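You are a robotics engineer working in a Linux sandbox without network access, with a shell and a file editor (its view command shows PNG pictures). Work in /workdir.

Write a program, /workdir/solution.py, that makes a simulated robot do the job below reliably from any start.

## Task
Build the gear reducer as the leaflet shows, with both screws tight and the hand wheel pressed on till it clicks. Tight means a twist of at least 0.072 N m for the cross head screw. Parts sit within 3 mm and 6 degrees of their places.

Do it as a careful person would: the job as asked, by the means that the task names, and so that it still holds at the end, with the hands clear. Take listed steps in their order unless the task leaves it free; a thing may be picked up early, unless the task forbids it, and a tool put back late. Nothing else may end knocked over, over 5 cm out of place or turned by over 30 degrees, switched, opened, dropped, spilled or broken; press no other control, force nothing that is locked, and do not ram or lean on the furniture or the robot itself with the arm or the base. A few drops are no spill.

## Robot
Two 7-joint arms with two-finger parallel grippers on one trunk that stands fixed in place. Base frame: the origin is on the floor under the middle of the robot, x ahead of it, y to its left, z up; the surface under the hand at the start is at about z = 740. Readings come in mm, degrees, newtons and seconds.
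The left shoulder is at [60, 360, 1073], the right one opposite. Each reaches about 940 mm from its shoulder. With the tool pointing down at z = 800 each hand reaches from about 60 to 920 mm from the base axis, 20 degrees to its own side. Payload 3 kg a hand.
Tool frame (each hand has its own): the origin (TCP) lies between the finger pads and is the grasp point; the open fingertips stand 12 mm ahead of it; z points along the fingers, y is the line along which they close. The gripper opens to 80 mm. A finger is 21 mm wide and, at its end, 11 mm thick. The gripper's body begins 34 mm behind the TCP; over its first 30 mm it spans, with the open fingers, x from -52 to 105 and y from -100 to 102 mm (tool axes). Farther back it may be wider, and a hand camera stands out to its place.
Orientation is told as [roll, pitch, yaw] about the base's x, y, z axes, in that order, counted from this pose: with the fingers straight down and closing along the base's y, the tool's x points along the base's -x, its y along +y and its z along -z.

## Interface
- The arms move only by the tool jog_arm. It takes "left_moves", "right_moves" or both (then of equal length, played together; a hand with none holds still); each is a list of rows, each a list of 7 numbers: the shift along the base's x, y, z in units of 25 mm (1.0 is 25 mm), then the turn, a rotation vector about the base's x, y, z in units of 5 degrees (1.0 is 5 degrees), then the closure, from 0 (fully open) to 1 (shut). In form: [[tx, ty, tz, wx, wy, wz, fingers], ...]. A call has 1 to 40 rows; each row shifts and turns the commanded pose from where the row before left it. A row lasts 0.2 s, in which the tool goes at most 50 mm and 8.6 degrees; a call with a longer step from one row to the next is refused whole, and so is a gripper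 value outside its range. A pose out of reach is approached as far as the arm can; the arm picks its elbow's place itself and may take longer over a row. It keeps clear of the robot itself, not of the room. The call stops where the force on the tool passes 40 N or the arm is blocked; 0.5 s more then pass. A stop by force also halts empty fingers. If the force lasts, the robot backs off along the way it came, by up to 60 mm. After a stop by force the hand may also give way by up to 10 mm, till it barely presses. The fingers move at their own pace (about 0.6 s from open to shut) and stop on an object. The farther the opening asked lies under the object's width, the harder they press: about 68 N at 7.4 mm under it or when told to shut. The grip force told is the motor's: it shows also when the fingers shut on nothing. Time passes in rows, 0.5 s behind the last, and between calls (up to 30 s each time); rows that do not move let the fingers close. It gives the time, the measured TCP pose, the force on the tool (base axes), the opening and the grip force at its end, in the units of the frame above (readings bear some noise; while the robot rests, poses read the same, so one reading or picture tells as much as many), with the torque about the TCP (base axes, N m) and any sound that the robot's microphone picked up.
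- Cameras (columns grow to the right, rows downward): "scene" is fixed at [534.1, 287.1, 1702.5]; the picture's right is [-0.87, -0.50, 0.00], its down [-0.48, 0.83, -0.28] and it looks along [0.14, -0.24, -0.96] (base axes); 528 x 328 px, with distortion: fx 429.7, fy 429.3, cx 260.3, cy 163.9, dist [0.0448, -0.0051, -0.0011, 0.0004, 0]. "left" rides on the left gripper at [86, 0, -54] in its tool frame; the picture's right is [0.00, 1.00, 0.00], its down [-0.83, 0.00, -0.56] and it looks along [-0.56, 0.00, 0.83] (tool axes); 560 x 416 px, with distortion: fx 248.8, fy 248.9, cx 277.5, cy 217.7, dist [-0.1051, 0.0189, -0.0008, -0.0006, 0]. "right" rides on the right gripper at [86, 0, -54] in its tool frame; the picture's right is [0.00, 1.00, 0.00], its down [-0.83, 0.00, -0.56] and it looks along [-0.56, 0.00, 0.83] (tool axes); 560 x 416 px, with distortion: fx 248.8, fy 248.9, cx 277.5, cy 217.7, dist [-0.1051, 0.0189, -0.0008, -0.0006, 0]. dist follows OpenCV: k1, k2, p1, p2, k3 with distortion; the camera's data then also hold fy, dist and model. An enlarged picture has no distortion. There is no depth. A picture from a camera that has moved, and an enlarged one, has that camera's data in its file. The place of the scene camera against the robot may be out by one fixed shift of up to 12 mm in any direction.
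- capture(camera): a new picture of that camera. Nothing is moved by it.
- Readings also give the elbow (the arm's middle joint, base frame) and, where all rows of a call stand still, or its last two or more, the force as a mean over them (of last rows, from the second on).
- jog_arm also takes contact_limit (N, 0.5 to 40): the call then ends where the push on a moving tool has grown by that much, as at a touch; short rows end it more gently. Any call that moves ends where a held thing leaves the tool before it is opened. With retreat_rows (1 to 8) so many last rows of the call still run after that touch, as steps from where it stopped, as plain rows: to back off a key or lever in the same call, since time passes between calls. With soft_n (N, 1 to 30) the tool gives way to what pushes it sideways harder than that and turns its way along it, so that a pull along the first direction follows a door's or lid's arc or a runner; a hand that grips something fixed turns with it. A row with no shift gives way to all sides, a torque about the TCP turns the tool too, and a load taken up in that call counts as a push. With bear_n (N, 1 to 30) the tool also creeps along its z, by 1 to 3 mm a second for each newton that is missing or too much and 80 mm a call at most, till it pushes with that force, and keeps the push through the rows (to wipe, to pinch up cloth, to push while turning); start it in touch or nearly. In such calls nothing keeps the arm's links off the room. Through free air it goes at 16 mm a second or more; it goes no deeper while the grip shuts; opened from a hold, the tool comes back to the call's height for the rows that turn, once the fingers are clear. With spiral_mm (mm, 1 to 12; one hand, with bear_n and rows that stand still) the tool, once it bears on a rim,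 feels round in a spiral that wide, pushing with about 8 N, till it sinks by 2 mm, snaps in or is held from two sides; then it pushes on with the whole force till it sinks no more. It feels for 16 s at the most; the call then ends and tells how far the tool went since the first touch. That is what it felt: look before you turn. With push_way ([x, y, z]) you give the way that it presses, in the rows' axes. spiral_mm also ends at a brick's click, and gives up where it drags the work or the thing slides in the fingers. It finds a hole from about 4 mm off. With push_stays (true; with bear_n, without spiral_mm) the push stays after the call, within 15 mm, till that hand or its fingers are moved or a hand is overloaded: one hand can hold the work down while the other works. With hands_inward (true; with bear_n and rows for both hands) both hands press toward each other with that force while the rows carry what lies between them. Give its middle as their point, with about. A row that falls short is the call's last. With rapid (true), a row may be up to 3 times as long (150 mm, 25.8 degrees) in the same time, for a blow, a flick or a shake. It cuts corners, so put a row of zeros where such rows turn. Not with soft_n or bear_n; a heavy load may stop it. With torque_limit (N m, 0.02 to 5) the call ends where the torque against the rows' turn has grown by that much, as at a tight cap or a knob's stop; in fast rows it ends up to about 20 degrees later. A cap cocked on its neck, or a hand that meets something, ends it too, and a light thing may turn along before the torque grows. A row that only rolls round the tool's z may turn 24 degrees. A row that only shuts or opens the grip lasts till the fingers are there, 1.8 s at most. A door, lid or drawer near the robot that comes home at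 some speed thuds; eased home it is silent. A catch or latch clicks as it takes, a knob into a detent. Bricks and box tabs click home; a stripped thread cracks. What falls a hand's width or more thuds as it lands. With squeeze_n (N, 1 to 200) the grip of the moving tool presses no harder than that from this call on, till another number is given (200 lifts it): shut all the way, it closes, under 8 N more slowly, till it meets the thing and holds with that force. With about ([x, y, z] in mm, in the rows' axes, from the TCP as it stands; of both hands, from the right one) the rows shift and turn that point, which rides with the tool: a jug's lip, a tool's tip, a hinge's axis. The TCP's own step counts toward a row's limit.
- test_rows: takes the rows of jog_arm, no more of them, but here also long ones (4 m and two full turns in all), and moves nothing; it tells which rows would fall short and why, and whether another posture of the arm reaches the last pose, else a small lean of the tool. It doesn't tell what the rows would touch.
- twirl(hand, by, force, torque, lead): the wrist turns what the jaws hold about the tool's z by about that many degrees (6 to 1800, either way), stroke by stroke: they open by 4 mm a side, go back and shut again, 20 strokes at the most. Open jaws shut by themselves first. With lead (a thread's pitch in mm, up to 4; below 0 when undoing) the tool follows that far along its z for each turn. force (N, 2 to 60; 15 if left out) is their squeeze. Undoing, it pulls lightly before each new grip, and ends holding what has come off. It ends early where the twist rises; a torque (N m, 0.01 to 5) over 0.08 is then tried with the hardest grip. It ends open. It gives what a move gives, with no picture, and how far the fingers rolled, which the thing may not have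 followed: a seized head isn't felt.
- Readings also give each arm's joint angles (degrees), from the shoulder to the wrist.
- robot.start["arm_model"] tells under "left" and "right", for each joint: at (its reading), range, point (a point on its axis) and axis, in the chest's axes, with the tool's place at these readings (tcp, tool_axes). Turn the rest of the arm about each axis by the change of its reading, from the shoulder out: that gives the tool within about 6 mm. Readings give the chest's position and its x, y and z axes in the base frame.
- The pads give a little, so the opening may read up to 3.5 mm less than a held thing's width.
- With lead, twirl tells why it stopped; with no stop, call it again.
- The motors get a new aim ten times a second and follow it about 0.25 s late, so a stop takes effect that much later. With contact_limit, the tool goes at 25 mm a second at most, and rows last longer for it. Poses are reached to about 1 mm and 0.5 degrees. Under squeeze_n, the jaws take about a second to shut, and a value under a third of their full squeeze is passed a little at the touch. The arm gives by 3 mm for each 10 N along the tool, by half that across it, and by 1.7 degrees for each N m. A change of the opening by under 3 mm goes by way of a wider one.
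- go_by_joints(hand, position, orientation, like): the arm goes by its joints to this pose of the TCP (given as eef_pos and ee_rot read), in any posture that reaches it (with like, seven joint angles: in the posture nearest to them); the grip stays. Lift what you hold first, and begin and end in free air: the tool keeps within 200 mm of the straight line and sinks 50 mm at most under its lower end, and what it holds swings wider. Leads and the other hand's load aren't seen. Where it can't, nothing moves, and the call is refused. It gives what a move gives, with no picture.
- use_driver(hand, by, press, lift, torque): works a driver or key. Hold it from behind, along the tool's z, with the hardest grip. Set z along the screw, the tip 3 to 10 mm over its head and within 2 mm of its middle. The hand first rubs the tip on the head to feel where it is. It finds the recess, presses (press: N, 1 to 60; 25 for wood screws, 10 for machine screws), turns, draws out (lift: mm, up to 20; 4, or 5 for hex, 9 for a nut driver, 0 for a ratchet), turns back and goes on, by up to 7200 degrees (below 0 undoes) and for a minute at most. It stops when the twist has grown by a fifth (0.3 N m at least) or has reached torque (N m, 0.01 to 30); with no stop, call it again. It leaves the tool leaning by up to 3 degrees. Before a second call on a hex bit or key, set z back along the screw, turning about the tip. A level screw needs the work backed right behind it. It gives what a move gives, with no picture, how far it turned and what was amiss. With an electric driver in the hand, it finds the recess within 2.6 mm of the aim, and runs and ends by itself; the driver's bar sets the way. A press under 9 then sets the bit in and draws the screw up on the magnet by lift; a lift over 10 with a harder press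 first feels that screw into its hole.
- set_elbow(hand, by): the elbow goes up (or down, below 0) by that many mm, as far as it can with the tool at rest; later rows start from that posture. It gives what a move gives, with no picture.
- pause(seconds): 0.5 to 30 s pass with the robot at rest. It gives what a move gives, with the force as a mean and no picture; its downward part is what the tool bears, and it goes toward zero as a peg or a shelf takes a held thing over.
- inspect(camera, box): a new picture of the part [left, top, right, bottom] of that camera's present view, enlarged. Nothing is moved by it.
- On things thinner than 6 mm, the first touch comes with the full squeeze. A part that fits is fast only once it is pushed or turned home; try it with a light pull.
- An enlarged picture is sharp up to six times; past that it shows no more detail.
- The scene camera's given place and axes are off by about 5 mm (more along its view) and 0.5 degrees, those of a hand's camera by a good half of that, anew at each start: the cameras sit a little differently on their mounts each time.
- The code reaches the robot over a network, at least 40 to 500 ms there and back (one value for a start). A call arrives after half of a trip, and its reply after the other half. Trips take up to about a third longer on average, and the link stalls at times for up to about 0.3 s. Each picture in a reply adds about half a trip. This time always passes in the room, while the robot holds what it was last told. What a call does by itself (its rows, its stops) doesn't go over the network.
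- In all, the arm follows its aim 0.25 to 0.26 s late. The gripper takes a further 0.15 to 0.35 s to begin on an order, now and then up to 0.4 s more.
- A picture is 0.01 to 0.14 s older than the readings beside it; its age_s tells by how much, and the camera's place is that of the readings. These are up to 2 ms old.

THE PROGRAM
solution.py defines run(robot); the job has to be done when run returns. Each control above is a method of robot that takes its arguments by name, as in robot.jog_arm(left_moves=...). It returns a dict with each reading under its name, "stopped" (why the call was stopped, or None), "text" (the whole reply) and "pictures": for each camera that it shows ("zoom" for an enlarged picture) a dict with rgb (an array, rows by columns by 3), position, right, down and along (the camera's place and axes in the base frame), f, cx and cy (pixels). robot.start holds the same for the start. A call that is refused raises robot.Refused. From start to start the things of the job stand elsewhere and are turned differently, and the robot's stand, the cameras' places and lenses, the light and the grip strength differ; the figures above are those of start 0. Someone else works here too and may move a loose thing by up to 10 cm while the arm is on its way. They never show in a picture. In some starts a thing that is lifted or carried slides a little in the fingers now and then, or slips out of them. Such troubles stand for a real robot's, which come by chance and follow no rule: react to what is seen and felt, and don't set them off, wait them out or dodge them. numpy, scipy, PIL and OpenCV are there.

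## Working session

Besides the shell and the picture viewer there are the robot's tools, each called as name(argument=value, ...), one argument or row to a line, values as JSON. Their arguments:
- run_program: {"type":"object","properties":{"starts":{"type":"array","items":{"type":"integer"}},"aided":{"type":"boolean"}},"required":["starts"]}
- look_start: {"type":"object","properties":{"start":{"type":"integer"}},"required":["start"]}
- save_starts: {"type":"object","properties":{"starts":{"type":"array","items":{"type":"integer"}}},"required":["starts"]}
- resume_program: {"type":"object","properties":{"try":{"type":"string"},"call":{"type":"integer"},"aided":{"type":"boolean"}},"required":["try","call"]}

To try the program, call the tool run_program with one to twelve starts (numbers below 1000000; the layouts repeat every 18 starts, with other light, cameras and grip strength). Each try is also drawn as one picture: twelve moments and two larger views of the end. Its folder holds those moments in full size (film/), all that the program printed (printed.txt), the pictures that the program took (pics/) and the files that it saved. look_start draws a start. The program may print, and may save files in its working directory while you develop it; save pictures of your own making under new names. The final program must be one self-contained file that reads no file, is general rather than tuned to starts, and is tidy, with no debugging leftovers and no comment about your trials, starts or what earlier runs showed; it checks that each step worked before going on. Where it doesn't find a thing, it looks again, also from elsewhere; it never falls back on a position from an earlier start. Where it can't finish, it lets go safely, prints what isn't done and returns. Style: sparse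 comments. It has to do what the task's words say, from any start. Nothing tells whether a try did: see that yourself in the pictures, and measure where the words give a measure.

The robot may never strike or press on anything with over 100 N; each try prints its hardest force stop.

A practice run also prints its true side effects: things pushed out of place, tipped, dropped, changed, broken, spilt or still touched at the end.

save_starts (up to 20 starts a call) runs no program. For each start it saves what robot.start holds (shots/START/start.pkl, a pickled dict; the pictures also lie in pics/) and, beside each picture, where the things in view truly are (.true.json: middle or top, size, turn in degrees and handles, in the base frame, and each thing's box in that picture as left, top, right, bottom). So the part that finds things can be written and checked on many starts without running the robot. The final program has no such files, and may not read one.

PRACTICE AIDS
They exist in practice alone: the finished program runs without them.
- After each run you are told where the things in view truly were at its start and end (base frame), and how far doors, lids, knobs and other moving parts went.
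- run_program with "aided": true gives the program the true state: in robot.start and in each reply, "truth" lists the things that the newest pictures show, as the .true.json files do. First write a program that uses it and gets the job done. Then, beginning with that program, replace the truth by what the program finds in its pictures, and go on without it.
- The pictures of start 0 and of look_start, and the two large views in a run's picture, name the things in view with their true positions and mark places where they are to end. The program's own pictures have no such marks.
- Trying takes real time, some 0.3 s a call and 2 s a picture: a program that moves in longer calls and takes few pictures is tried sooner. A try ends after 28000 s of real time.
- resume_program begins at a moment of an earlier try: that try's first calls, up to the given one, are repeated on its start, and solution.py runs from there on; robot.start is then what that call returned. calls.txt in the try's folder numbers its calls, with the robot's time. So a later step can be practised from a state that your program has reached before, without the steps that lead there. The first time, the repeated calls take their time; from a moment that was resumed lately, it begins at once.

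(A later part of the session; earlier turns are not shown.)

```bash
cd /workdir && ls && wc -l src/*.py dev.py exp*.py && cat build.sh
```

```text
__pycache__
build.sh
cache
dev.py
dv.py
ex.py
exp.py
exp0.py
exp1.py
exp2.py
exp3.py
exp4.py
exp_head.py
exp_tail.py
he.pkl
lg.sh
lib0.py
o0.txt
o1.txt
oracle.pkl
oracle.py
pics
runs
sheet.py
shots
solution.py
src
src_bak1
src_bak2
start0
sv.py
t1.py
t10.py
t11.py
t12.py
t13.py
t14.py
t15.py
t16.py
t17.py
t18.py
t19.py
t2.py
t20.py
t21.py
t22.py
t23.py
t24.py
t25.py
t26.py
t27.py
t27a.py
t28.py
t29.py
t3.py
t4.py
t5.py
t6.py
t7.py
t8.py
t9.py
tab.py
   415 src/a_geom.py
   235 src/b_parts.py
   195 src/c_arm.py
   253 src/d_cell.py
   375 src/e_find.py
   340 src/f_job.py
   102 dev.py
    18 exp.py
     1 exp0.py
    39 exp1.py
    34 exp2.py
     9 exp3.py
    48 exp4.py
    86 exp_head.py
   111 exp_tail.py
  2261 total
#!/bin/bash
cd /workdir; cat src/[a-y]_*.py dev.py > solution.py
if [ -n "$2" ]; then echo "STATE = '$(base64 -w0 $2)'" >> solution.py; else echo "STATE = None" >> solution.py; fi
cat ${1:-exp.py} >> solution.py; python3 -m py_compile solution.py
```

```bash
cd /workdir && cat src/a_geom.py src/b_parts.py
```

```text
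import functools
import itertools

import cv2
import numpy as np
from scipy import ndimage
from scipy.spatial import cKDTree
from scipy.spatial.transform import Rotation

TABLE = 740.0
UP = np.array([0.0, 0.0, 1.0])
DOWNWARD = np.diag([-1.0, 1.0, -1.0])


# ---------------------------------------------------------------- geometry

def rot(vector):
    return Rotation.from_rotvec(np.asarray(vector, float), degrees=True).as_matrix()


def rotvec(matrix):
    return Rotation.from_matrix(matrix[:3, :3]).as_rotvec(degrees=True)


def frame(place=(0, 0, 0), turn=None):
    pose = np.eye(4)
    pose[:3, 3] = place
    if turn is not None:
        pose[:3, :3] = turn if np.ndim(turn) == 2 else rot([0, 0, turn])
    return pose


def inv(pose):
    return np.linalg.inv(pose)


def carry(pose, points):
    return np.asarray(points, float) @ pose[:3, :3].T + pose[:3, 3]


def shifted(pose, by):
    return frame(by) @ pose


def raised(pose, height):
    return shifted(pose, height * UP)


def nudged(pose, step):
    """The pose shifted by step[:3] and turned about its own origin by step[3:], in the outer axes."""
    return frame(pose[:3, 3] + step[:3], rot(step[3:]) @ pose[:3, :3])


def difference(a, b):
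    return np.r_[a[:3, 3] - b[:3, 3], rotvec(a[:3, :3] @ b[:3, :3].T)]


def yaw_of(pose):
    return np.degrees(np.arctan2(pose[1, 0], pose[0, 0]))


def turn_between(a, b):
    axis = np.cross(a, b)
    return rot(axis * np.degrees(np.arctan2(norm(axis), a @ b)) / max(norm(axis), 1e-9))


def lean_of(pose):
    return np.degrees(np.arccos(np.clip(pose[2, 2], -1, 1)))


def wrap(angle, period=360.0):
    return (angle + period / 2) % period - period / 2


def norm(vector):
    return float(np.linalg.norm(vector))


def polar(radius, degrees):
    angle = np.radians(degrees)
    return np.stack([radius * np.cos(angle), radius * np.sin(angle)], -1)


# ---------------------------------------------------------------- shapes

class Round:
    """A body of revolution; the profile lists (z, radius) from the bottom up."""

    def __init__(self, profile, at=(0, 0), rims=None):
        self.z, self.r = np.array(profile, float).T
        self.at, self.low, self.high = np.array(at, float), self.z[0], self.z[-1]
        self.rims = range(len(profile)) if rims is None else rims

    def contains(self, points):
        z = points[..., 2]
        away = np.hypot(points[..., 0] - self.at[0], points[..., 1] - self.at[1])
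        return away < np.interp(z, self.z, self.r, left=0, right=0)

    def lines(self, eye, pitch, hollow):
        for i in self.rims:
            count = max(16, int(2 * np.pi * self.r[i] / pitch))
            angles = np.arange(count) * 360 / count
            yield (np.c_[self.at + polar(self.r[i], angles), np.full(count, self.z[i])],
                   np.c_[polar(1, angles + 90), np.zeros(count)])
        toward = eye[:2] - self.at
        for i in range(len(self.z) - 1):
            if not hollow and self.r[i] == self.r[i + 1] and norm(toward) > 2 * self.r[i]:
                middle = np.degrees(np.arctan2(toward[1], toward[0]))
                half = np.degrees(np.arccos(self.r[i] / norm(toward)))
                for side in self.at + polar(self.r[i], np.array([middle - half, middle + half])):
                    yield segment([*side, self.z[i]], [*side, self.z[i + 1]], pitch)


class Prism:
    """An upright prism whose outline can be seen whole from its middle."""

    def __init__(self, outline, low, high, at=(0, 0), levels=None, uprights=True):
        self.at = np.array(at, float)
        self.outline = np.array(outline, float)
        self.low, self.high, self.uprights = low, high, uprights
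        self.levels = (low, high) if levels is None else levels
        after = np.roll(self.outline, -1, 0)
        dense = np.concatenate([np.linspace(a, b, 60) for a, b in zip(self.outline, after)])
        self.reach = np.interp(np.linspace(-np.pi, np.pi, 1441), np.arctan2(dense[:, 1], dense[:, 0]),
                               np.hypot(*dense.T), period=2 * np.pi)

    def contains(self, points):
        x, y, z = points[..., 0] - self.at[0], points[..., 1] - self.at[1], points[..., 2]
        reach = self.reach[np.rint(np.arctan2(y, x) * 720 / np.pi + 720).astype(int)]
        return (z > self.low) & (z < self.high) & (np.hypot(x, y) < reach)

    def lines(self, eye, pitch, hollow):
        corners = self.outline + self.at
        for a, b in zip(corners, np.roll(corners, -1, 0)):
            for z in self.levels:
                yield segment([*a, z], [*b, z], pitch)
            if self.uprights:
                yield segment([*a, self.low], [*a, self.high], pitch)


class Strokes:
    """Free lines that only count as edges."""

    def __init__(self, pairs):
        self.pairs = pairs

    def lines(self, eye, pitch, hollow):
        return [segment(a, b, pitch) for a, b in self.pairs]


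def segment(a, b, pitch):
    a, b = np.array(a, float), np.array(b, float)
    count = max(1, int(norm(b - a) / pitch))
    share = (np.arange(count) + 0.5)[:, None] / count
    return a + share * (b - a), np.tile((b - a) / norm(b - a), (count, 1))


def rectangle(length, width):
    return np.array([[1, 1], [-1, 1], [-1, -1], [1, -1]]) * [length / 2, width / 2]


def hexagon(across, turn=0.0):
    return polar(across / np.sqrt(3), np.arange(6) * 60 + turn)


class Shape:
    def __init__(self, bodies, holes=(), marks=(), pitch=1.0):
        self.bodies, self.holes, self.marks, self.pitch = bodies, holes, marks, pitch

    def contains(self, points):
        inside = np.zeros(points.shape[:-1], bool)
        for body in self.bodies:
            inside |= body.contains(points)
        for hole in self.holes:
            inside[inside] = ~hole.contains(points[inside])
        return inside

    def edges(self, eye):
        lines = [line for group in (self.bodies, self.holes, self.marks) for item in group
                 for line in item.lines(eye, self.pitch, group is self.holes)]
        return [np.concatenate(part) for part in zip(*lines)]


class Group:
    """Shapes that keep their places among each other, given as (shape, pose) pairs."""

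    def __init__(self, members):
        self.members = members

    def contains(self, points):
        return np.any([shape.contains(carry(inv(pose), points)) for shape, pose in self.members], 0)

    def edges(self, eye):
        lines = [(pose, *shape.edges(carry(inv(pose), eye))) for shape, pose in self.members]
        return (np.concatenate([carry(pose, points) for pose, points, _ in lines]),
                np.concatenate([ways @ pose[:3, :3].T for pose, _, ways in lines]))


RAY = np.r_[0.5:6:0.5, 6:30:1.0, 30:170:2.5]


def unhidden(points, eye, scene):
    """Which points can be seen from the eye past the (shape, pose) pairs of the scene."""
    way = eye - points
    way /= np.linalg.norm(way, axis=1, keepdims=True)
    seen = np.ones(len(points), bool)
    for shape, pose in scene:
        back = inv(pose)
        rays = carry(back, points[seen])[:, None] + (way[seen] @ back[:3, :3].T)[:, None] * RAY[:, None]
        seen[seen] = ~shape.contains(rays).any(1)
    return seen


# ---------------------------------------------------------------- pictures

class View:
    """A picture without distortion, and the pose of the camera that took it."""

    def __init__(self, picture, pose=None):
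        self.f, self.centre = picture["f"], np.array([picture["cx"], picture["cy"]])
        self.rgb = np.ascontiguousarray(picture["rgb"])
        if picture.get("dist") is not None:
            lens = np.array([[self.f, 0, picture["cx"]], [0, picture["fy"], picture["cy"]], [0, 0, 1]])
            self.rgb = cv2.undistort(self.rgb, lens, np.array(picture["dist"], float))
        if pose is None:
            pose = frame(picture["position"], np.array([picture[k] for k in ("right", "down", "along")]).T)
        self.pose = pose
        self.size = np.array(self.rgb.shape[1::-1])
        self.tone = cv2.GaussianBlur(self.rgb.astype(np.float32) + 25, (0, 0), 0.7)

    @property
    def eye(self):
        return self.pose[:3, 3]

    @property
    def pixels(self):
        return np.stack(np.meshgrid(*map(np.arange, self.size)), -1)

    def project(self, points):
        local = (points - self.eye) @ self.pose[:3, :3]
        return self.centre + self.f * local[..., :2] / np.maximum(local[..., 2:], 1)

    def ground(self, pixels, z):
        flat = (np.asarray(pixels, float) - self.centre) / self.f
        way = np.concatenate([flat, np.ones(flat.shape[:-1] + (1,))], -1) @ self.pose[:3, :3].T
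        return self.eye + way * (z - self.eye[2]) / way[..., 2:]

    def shows(self, pixels, margin=3):
        return ((pixels > margin) & (pixels < self.size - 1 - margin)).all(-1)

    def scale(self, point):
        return self.f / ((point - self.eye) @ self.pose[:3, 2])

    def sample(self, pixels, image=None):
        image = self.tone if image is None else image
        flat = pixels.reshape(-1, 2).astype(np.float32)
        rows = np.resize(flat, (len(flat) // 4096 + 1, 4096, 2))
        values = cv2.remap(image, rows, None, cv2.INTER_LINEAR, borderMode=cv2.BORDER_REPLICATE)
        return values.reshape(-1, *image.shape[2:])[:len(flat)].reshape(pixels.shape[:-1] + image.shape[2:])

    def from_above(self, point, size, scale):
        """What the camera would show round the point if it looked straight down, in so many pixels a mm."""
        pose, count = frame(self.eye, DOWNWARD), int(size * scale)
        x, y, depth = carry(inv(pose), point) * scale
        flat = View({"rgb": np.zeros((count, count, 3)), "f": depth, "cx": count / 2 - x, "cy": count / 2 - y}, pose)
        smooth = cv2.GaussianBlur(self.tone, (0, 0), 0.4 * self.scale(point) / scale)
        flat.tone = self.sample(self.project(flat.ground(flat.pixels, point[2])), smooth)
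        return flat


def outline(view, shape, pose, scene=()):
    """The shape's edge points that the view shows, and their directions, in the shape's frame."""
    points, ways = shape.edges(carry(inv(pose), view.eye))
    world = carry(pose, points)
    keep = view.shows(view.project(world))
    keep[keep] = unhidden(world[keep], view.eye, [(shape, pose), *scene])
    return points[keep], ways[keep]


def across(view, pose, points, ways):
    pixels = view.project(carry(pose, points))
    along = view.project(carry(pose, points + 0.05 * ways)) - pixels
    along /= np.linalg.norm(along, axis=1, keepdims=True) + 1e-9
    return pixels, np.c_[-along[:, 1], along[:, 0]]


def nearest_edges(view, pixels, normals, reach):
    """Offset along each normal to the likeliest edge in the picture, and that edge's strength."""
    steps = np.arange(-np.ceil(reach) - 1.5, np.ceil(reach) + 2, 0.5)
    line = pixels[:, None] + steps[:, None] * normals[:, None]
    aside = normals[:, None, ::-1] * [1, -1]
    tone = sum(view.sample(line + k * aside) for k in (-1.2, 0, 1.2)) / 3
    slope = np.linalg.norm((tone[:, 2:] - tone[:, :-2]) / tone.mean(1, keepdims=True), axis=2)
    before, middle, after = slope[:, :-2], slope[:, 1:-1], slope[:, 2:]
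    peaks = (middle > before) & (middle >= after)
    best = np.argmax(peaks * np.sqrt(middle) * np.exp(-(steps[2:-2] / reach) ** 2), 1)
    before, middle, after, peaks = (a[np.arange(len(best)), best] for a in (before, middle, after, peaks))
    offset = steps[2:-2][best] + 0.25 * (after - before) / np.maximum(2 * middle - before - after, 1e-6)
    return offset * peaks, middle * peaks


class Fit:
    """A measured pose, the share of its edge points that the pictures bear out, and how many there are."""

    def __init__(self, pose, support, count):
        self.pose, self.support, self.count = pose, support, count


def fit(views, shape, pose, slack, scene=(), reach=2.0, pivot=(0, 0, 0), expect=None):
    """Fits the shape's edges to the pictures; slack tells how far the pivot may be off (mm, degrees)."""
    back = frame(-np.asarray(pivot, float))
    start, pose = (pose if expect is None else expect) @ frame(pivot), pose @ frame(pivot)
    prior = np.diag(1 / np.square(np.asarray(slack, float)))
    for stage, window in enumerate(np.geomspace(reach, min(reach, 0.3), 8)):
        if stage % 3 == 0:
            seen = [outline(view, shape, pose @ back, scene) for view in views]
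        terms = []
        for view, (points, ways) in zip(views, seen):
            if len(points) < 8:
                continue
            points = points - pivot
            pixels, normals = across(view, pose, points, ways)
            width = max(2.0, window * view.scale(pose[:3, 3]))
            offset, strength = nearest_edges(view, pixels, normals, width)
            slopes = np.stack([((view.project(carry(nudged(pose, step), points)) - pixels) * normals).sum(1)
                               for step in np.eye(6) * 0.01], 1) / 0.01
            terms.append((slopes, offset, strength, np.full(len(offset), width)))
        if not terms:
            return Fit(pose @ back, 0.0, 0)
        slopes, offset, strength, width = (np.concatenate(part) for part in zip(*terms))
        step = np.zeros(6)
        for _ in range(4):
            miss = offset - slopes @ step
            weight = np.clip(strength / 0.1, 0, 1) / (1 + (3 * miss / width) ** 2) * 4 / width ** 2
            hessian = slopes.T @ (slopes * weight[:, None]) + prior
            step = np.linalg.solve(hessian, slopes.T @ (weight * offset) - prior @ difference(pose, start))
        pose = nudged(pose, step)
    support = np.mean((np.abs(miss) < 0.5 * width) & (strength > 0.025))
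    return Fit(pose @ back, support, len(miss))


@functools.lru_cache(4)
def edge_maps(view, blur):
    """For twelve directions, how clearly an edge runs across that direction at each pixel."""
    tone = np.log(cv2.GaussianBlur(view.tone, (0, 0), blur))
    gx, gy = (cv2.Sobel(tone, cv2.CV_32F, *order) * (np.hypot(blur, 1) / 8) for order in ((1, 0), (0, 1)))
    xx, xy, yy = (gx * gx).sum(2), (gx * gy).sum(2), (gy * gy).sum(2)
    sizes = [np.sqrt(np.maximum(c * c * xx + 2 * c * s * xy + s * s * yy, 0))
             for c, s in polar(1, np.arange(12) * 15).astype(np.float32)]
    maps = np.array([(sizes[i] - sizes[i - 6]) / (sizes[i] + sizes[i - 6] + 0.04) for i in range(12)])
    maps[:, [0, -1]] = maps[:, :, [0, -1]] = 0
    return maps


def unexplained(view, blur, explained, width):
    """The edge maps without what lies within so many pixels of the explained points."""
    free = np.ones(view.size[::-1], np.uint8)
    for pixel in np.rint(view.project(explained)).astype(int).tolist():
        cv2.circle(free, pixel, round(width), 0, -1)
    return edge_maps(view, blur) * free


def map_numbers(normals):
    return np.rint(np.arctan2(normals[:, 1], normals[:, 0]) * 12 / np.pi).astype(int) % 12


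def search(view, shape, poses, radius, scene=(), grain=0.5, level=True):
    """Shifts each pose by up to radius mm, level or across the view; gives (score, pose), best first."""
    scale = view.scale(poses[0][:3, 3])
    blur = max(0.8, round(grain * scale, 1))
    steps = np.linspace(-radius, radius, 2 * int(np.ceil(radius * scale / max(1.0, 0.8 * blur))) + 1)
    shifts = np.array(list(itertools.product(steps, steps))) @ (np.eye(3) if level else view.pose[:3, :3].T)[:2]
    return scan(view, edge_maps(view, blur), shape, poses, shifts, scene)


def scan(view, maps, shape, poses, shifts, scene):
    moves, found = (shifts @ view.pose[:3, :3]).astype(np.float32), []
    for pose in poses:
        points, ways = outline(view, shape, pose, scene)
        if len(points) < 8:
            continue
        every = 1 + len(points) // 500
        layers = map_numbers(across(view, pose, points[::every], ways[::every])[1])
        local = carry(inv(view.pose) @ pose, points[::every]).astype(np.float32)
        x, y, depth = (local[:, k] + moves[:, k, None] for k in range(3))
        u, v = (np.clip(float(view.f) * a / depth + float(centre + 0.5), 0, size - 1).astype(np.int32)
                for a, centre, size in zip((x, y), view.centre, view.size.tolist()))
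        score = maps[layers, v, u].mean(1)
        found.append((float(score.max()), shifted(pose, shifts[np.argmax(score)])))
    return sorted(found, key=lambda entry: -entry[0]) or [(0.0, poses[0])]


def sweep(view, kind, point, radius, explained):
    """Slides a part's sketch over the point's level, turned every way; edges at the explained points don't
    count. Gives (evidence, pose) for the best place of each turn."""
    scale = 1.3 / kind.grain
    flat = view.from_above(point, 2 * radius + 1.3 * kind.size, scale)
    steps = int(radius * scale)
    maps = (100 * unexplained(flat, 0.8, explained, max(1.0, scale))).astype(np.int16)
    windows = np.lib.stride_tricks.sliding_window_view(maps, (2 * steps + 1,) * 2, axis=(1, 2))
    facing, centred = frame(point, turn_between(UP, flat.eye - point)), frame(-kind.middle)
    found = []
    for attitude in kind.attitudes:
        points, ways = outline(flat, kind.sketch, facing @ attitude @ centred)
        for turn in np.linspace(0, 360, int(2 * kind.size / kind.grain), endpoint=False):
            pose = facing @ frame(turn=turn) @ attitude
            pixels, normals = across(flat, pose @ centred, points, ways)
            u, v = np.clip(np.rint(pixels).astype(int) - steps, 0, windows.shape[1] - 1).T
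            cells = np.unique(np.ravel_multi_index((map_numbers(normals), v, u), windows.shape[:3]))
            evidence = windows[np.unravel_index(cells, windows.shape[:3])].sum(0, dtype=np.int32)
            best = np.unravel_index(np.argmax(evidence), evidence.shape)
            place = flat.ground(flat.project(point) + best[::-1] - steps, point[2])
            seen_from_there = turn_between(point - flat.eye, place - flat.eye) @ pose[:3, :3]
            found.append((evidence[best] / 100 / np.sqrt(len(cells)), frame(place, seen_from_there) @ centred))
    return found


# ---------------------------------------------------------------- the kit

PLATE, POST_TOP, FLANGE_TOP = 13.6, 59.0, 21.3
AXLES = (-46.3, -6.0, 34.3)
POSTS = (-80.0, 80.0)
HOLDER_SLOTS = (-86.0, -43.0, 0.0, 43.0, 86.0)


def teeth(count, phase):
    """Outline of an involute gear of module 2."""
    radii = np.array([count - 2.5, count - 0.7, count + 0.7, count + 2.0])
    roll = np.arccos(np.minimum(1, count * np.cos(np.radians(20)) / radii))
    half = np.degrees((np.pi / 2 - 0.05) / count + 0.0149 - np.tan(roll) + roll)
    return np.concatenate([polar(np.r_[radii, radii[::-1]], np.r_[-half, half[::-1]] + (k + phase) * 360 / count)
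                           for k in range(count)])


def bore(radius, chamfer, low, high, at=(0, 0)):
    return Round([(low, radius + chamfer), (low + chamfer, radius), (high - chamfer, radius),
                  (high, radius + chamfer)], at)


def flat(outline, z, at=(0, 0)):
    return Prism(outline, z, z, at, levels=[z], uprights=False)


def gear_shape(wheels, height):
    bodies = [Prism(teeth(count, phase), low, high, uprights=False) for count, phase, low, high in wheels]
    bodies.append(Round([(bodies[-1].high, 9.5), (height - 0.4, 9.5), (height, 9.1)], rims=[0, 2]))
    return Shape(bodies, [Prism(hexagon(10.8, 30), 0, height, uprights=False)], pitch=0.8)


def shaft_shape(length):
    return Shape([Round([(0, 3), (1, 3.95), (12, 3.95)], rims=[0, 1]), Prism(hexagon(9.9, 30), 12, 47),
                  Prism(hexagon(8.1, 30), 47, 48.4, levels=[48.4], uprights=False),
                  Round([(48.4, 3.95), (length - 1, 3.95), (length, 3)], rims=[1, 2])], pitch=0.6)


class Grip:
    """A place on a part's axis for the pads: its height, its width, and how far ahead of the TCP it best lies."""

    def __init__(self, height, width, ahead):
        self.point, self.width, self.ahead = np.array([0.0, 0.0, height]), width, ahead


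class Kind:
    """A sort of part. It stands on its origin, looks the same after a turn by the period, and can rest at
    the given tilts. Its first grip is the usual one; spins tells at which turns the pads fit, and how badly."""

    def __init__(self, name, shape, grips=(), rests=(0,), period=0, spins=None):
        self.name, self.shape, self.rests, self.period = name, shape, np.array(rests), period
        self.grips, self.spins = [Grip(*grip) for grip in grips], spins or dict.fromkeys(range(0, 360, 10), 0)
        points = np.concatenate([shape.edges(np.array(eye))[0] for eye in ([900, 0, 0], [0, 900, 0])])
        self.height, self.radius = points[:, 2].max(), np.hypot(*points[:, :2].T).max()
        steps = np.arange(-self.radius, self.radius, 2.5)
        levels = {z for body in shape.bodies for z in (body.low + 0.01, body.high - 0.01)}
        faces = np.array(list(itertools.product(steps, steps, levels)))
        points = np.concatenate([points, faces[shape.contains(faces) & (faces[:, 2] > (0 if grips else 1))]])
        self.cloud = points[np.unique(np.rint(points / 2.2), axis=0, return_index=True)[1]]
        bulk = np.mgrid[-1:1:24j, -1:1:24j, 0.04:0.96:12j].reshape(3, -1).T * np.abs(points).max(0)
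        self.bulk = bulk[shape.contains(bulk)]
        self.middle = np.array([0.0, 0.0, self.height / 2])
        self.size = np.hypot(2 * self.radius, self.height)
        self.seen_at = 14.0 if period == 360 else self.height / 2
        self.turns = [0] if period in (0, 360) else np.arange(0, period, 3.0 if period > 60 else 6.0)
        self.grain = np.clip(min(self.size / 22, self.radius / 4), 0.7, 2.5)
        if period == 360:
            self.sketch = Shape(shape.bodies, shape.holes, shape.marks, self.grain)
            self.attitudes = [frame(turn=rot([0, pitch, 0]) @ rot([roll, 0, 0]))
                              for pitch in (-30, -15, 0, 15, 30) for roll in (0, 30, -30, 90, -90, 180)]
        else:
            self.sketch = Shape([*map(rounded, shape.bodies)], [*map(rounded, shape.holes)], pitch=0.7 * self.grain)
            self.attitudes = [frame(turn=rot([0, tilt, 0])) for tilt in range(0, 181, 15)]


def rounded(body):
    if isinstance(body, Round):
        return body
    radius = np.percentile(body.reach, 70)
    return Round([(body.low, radius), (body.high, radius)])


BASE = Kind("base", Shape(
    [Prism(rectangle(192, 60), 0, PLATE, levels=[PLATE], uprights=False),
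     *[Round([(PLATE, 7), (POST_TOP - 0.4, 7), (POST_TOP, 6.6)], (x, 0), rims=[2]) for x in POSTS]],
    [*[bore(6.95, 0.8, -1, PLATE, (x, 0)) for x in AXLES], *[bore(2.4, 0.6, 45, POST_TOP, (x, 0)) for x in POSTS]],
    [flat(rectangle(30.6, 7.5), PLATE, (AXLES[0], -22.7))], pitch=1.5), period=360)
HOLDER = Kind("holder", Shape([Prism(rectangle(210, 50), 0, 16)], pitch=2.0), period=360)
REST = Kind("bridge rest", Shape(
    [Prism(rectangle(134, 40), 0, 3), *[Prism(rectangle(10, 38), 3, 14, (x, 0)) for x in (-62, 62)]], pitch=2.0),
    period=180)
BUSH = Kind("bush", Shape(
    [Round([(0, 6.3), (0.6, 6.9), (9, 6.9), (9, 9.6), (9.4, 10), (16.3, 10), (16.7, 9.6)], rims=[0, 1, 4, 5, 6])],
    [bore(4.25, 0.8, 0, 16.7)], pitch=0.5), [(13, 20, 9), (4.5, 13.8, 9)], (0, 80, 180))
FLATS = {spin: 0 if spin % 60 else 8 for spin in range(0, 360, 30)}
INPUT_SHAFT = Kind("input shaft", shaft_shape(78), [(44, 10, 4), (62, 8, 6)], [90], 60, FLATS)
SHORT_SHAFT = Kind("short shaft", shaft_shape(60), [(42, 10, 3)], [90], 60, FLATS)
SPACER = Kind("spacer", Shape(
    [Round([(0, 9.1), (0.4, 9.5), (13.1, 9.5), (13.5, 9.1)])], [bore(6.2, 0.8, 0, 13.5)], pitch=0.5),
    [(9, 19, 7)], (0, 90))
DOUBLE_GEAR = Kind("double gear", gear_shape([(26, 0.5, 0, 10), (14, 0, 10, 24)], 35),
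                   [(30.5, 19, 7.5), (17, 31.5, 7), (5, 55.5, 7)], (0, 110, 180), 180)
PINION = Kind("pinion", gear_shape([(14, 0, 0, 10)], 35), [(29.5, 19, 6), (20, 19, 6), (5, 31.5, 7)],
              (0, 100, 180), 180)
OUTPUT_GEAR = Kind("output gear", gear_shape([(26, 0.5, 0, 10)], 21.75), [(17, 19, 7), (5, 55.5, 7)],
                   (0, 90, 150), 180)
BRIDGE = Kind("bridge", Shape(
    [Prism(rectangle(179.5, 25.6), 0, 8)],
    [*[bore(4.3, 1.2, 0, 8, (x, 0)) for x in AXLES], *[bore(2.75, 1.2, 0, 8, (x, 0)) for x in POSTS]],
    [flat(rectangle(31, 5.5), 8, (AXLES[0], -9.8))]), [(4, 26, 4)], (0, 180), 360, {0: 0, 180: 0})
SCREW = Kind("screw", Shape(
    [Round([(0, 2), (0.5, 2.5), (12, 2.5), (12, 4.5), (15.15, 4.5), (16, 3.65)], rims=[0, 3, 4, 5])],
    [Round([(13, 0.1), (16, 2.9)], rims=[1])], pitch=0.3), [(14, 9, 7.5)], (80, 180))
SOCKET = Shape([], marks=[flat(hexagon(10.8, 30), 0)], pitch=0.4)
WHEEL = Kind("hand wheel", Shape(
    [Round([(0, 14.8), (16.2, 14.8), (18, 13.1)])], [bore(4, 0.8, 0, 14)], pitch=0.6),
    [(10, 30, 5)], (0, 90, 180))

GEARS = (DOUBLE_GEAR, PINION, OUTPUT_GEAR)
SHAFTS = (INPUT_SHAFT, SHORT_SHAFT)

# Logarithms of lightness, red over green and blue over green, each against the bare table.
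COLOURS = {BASE: (0.22, 0.02, 0.03), HOLDER: (-0.4, 0.01, 0.04), BRIDGE: (-0.32, -0.22, 0.41),
           BUSH: (-0.28, 0.31, -0.3), SPACER: (-0.85, 0.02, 0.01), PINION: (-0.3, 0.18, -0.72),
           DOUBLE_GEAR: (0.14, 0.04, -0.02), OUTPUT_GEAR: (-0.48, -0.38, -0.25), WHEEL: (-0.44, 0.75, -0.02),
           INPUT_SHAFT: (-0.85, 0.02, 0.02), SHORT_SHAFT: (-0.1, 0.02, 0.035), SCREW: (-0.1, 0.02, 0.035)}


class Seat:
    """Where a part belongs on the base, how far it travels once it has entered, the ways it may be turned,
    the shaft that keys it, the gear that it has to mesh with, and how much of the way it may slide by itself."""

    def __init__(self, x, z, entry, turns=range(0, 360, 10), shaft=None, mesh=None, drop=0.0):
        self.place, self.entry, self.turns = np.array([x, 0, z]), entry, turns
        self.shaft, self.mesh, self.drop = shaft, mesh, drop

    @property
    def local(self):
        return frame(self.place, yaw_of(self.shaft.local) if self.shaft and self.shaft.known else 0)


class Part:
    """One thing of the kit. Its pose is counted from the part it rides on, and is None while not known."""

    def __init__(self, kind, pose=None, host=None, seat=None):
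        self.kind, self.local, self.host, self.seat = kind, pose, host, seat
        self.last_seen, self.handy, self.misses, self.failures = None, False, 0, []

    @property
    def known(self):
        return self.local is not None and (self.host is None or self.host.known)

    def forget(self):
        if self.known:
            self.last_seen = self.pose
        self.local = self.host = None
        self.handy = False

    @property
    def pose(self):
        return self.local if self.host is None else self.host.pose @ self.local

    @pose.setter
    def pose(self, pose):
        self.local = pose if self.host is None else inv(self.host.pose) @ pose

    @property
    def middle(self):
        return carry(self.pose, self.kind.middle)

    def doubt(self, tools):
        """A cost for poses of the hand that are like those that have failed with this part."""
        alike = [(np.abs(tools - failed) < [0.2, 0.2, 0.2, 15]).all((-2, -1)) for failed in self.failures]
        return 10 * np.sum(alike, 0)


# ---------------------------------------------------------------- the hand

WRIST = 207.0
MOUNT = frame([86, 0, -54], np.array([[0, 1, 0], [-0.827, 0, -0.5622], [-0.5622, 0, 0.827]]).T)


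def finger_edges(opening):
    """The edges of the fingers that the hand's own camera sees, in the tool frame."""
    strokes = [((8.6, 9.4, -4.9), (8.6, 9.4, 8.7)), ((8.6, 14.3, -4.9), (8.6, 14.3, 8.7)),
               ((8.6, 1, 9.66), (8.6, 13.3, 9.66)), ((-9.3, 1, -5.2), (-9.3, 6.5, -5.2)),
               ((7.6, 8, -5.9), (-8.3, 8, -5.9)), ((10.15, 17.4, -10.35), (10.15, 25.2, -22.35)),
               ((-10.35, 11, -10.35), (-10.35, 17.3, -22.35))]
    both = [(np.array(pair) + [0, opening / 2, 0]) * [1, side, 1] for pair in strokes for side in (-1, 1)]
    return Shape([], marks=[Strokes(both)], pitch=0.7)


@functools.lru_cache
def hand_boxes(opening):
    """Rows of (low, high) corners in the tool frame: the two fingers first, then the rest of the hand."""
    finger = np.array([[[-9, 0, -6], [9, 14, 12]], [[-10.5, 8, -15], [10.5, 21, -6]],
                       [[-10.5, 12, -35], [10.5, 27, -15]]]) + [0, opening / 2, 0]
    rest = [[[-33, -104, -55], [33, 104, -33.5]], [[-42, -104, -130], [42, 104, -55]],
            [[-53, -22, -130], [-20, 22, -43.5]], [[68, -26, -130], [102, 26, -52]],
            [[42, -65, -130], [75, 65, -62]], [[33, -30, -130], [107, 30, -62]]]
    return np.concatenate([finger, np.sort(finger * [1, -1, 1], axis=1), rest])


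class Hand:
    """The hand as something that hides things from a camera."""

    def __init__(self, opening):
        self.boxes = np.concatenate([hand_boxes(opening)[:6], [[[-18, -102, -70], [18, 102, -34]]]])
        self.boxes[[0, 3], 1, 2] = 10

    def contains(self, points):
        return np.any([((points > low) & (points < high)).all(-1) for low, high in self.boxes], 0)


CORNERS = np.array([[i, j, k] for i in (0, 1) for j in (0, 1) for k in (0, 1)])


def clearance(tool, boxes, cloud, least=15.0):
    """The least distance from the boxes of a hand at that pose to the points, if it is under the one given."""
    x, y, z = local = tool[:3, :3].T @ cloud.T - (tool[:3, 3] @ tool[:3, :3])[:, None]
    for low, high in boxes:
        (x0, y0, z0), (x1, y1, z1) = low - least, high + least
        near = local[:, (x > x0) & (x < x1) & (y > y0) & (y < y1) & (z > z0) & (z < z1)]
        if near.size:
            outside = np.maximum(np.maximum(low[:, None] - near, near - high[:, None]), 0)
            least = min(least, np.sqrt((outside ** 2).sum(0).min()))
        if least == 0:
            break
    return least


def lowest(tool, boxes):
    return (tool[..., 2, :3] @ boxes[:, CORNERS, [0, 1, 2]].reshape(-1, 3).T).min(-1) + tool[..., 2, 3]
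```

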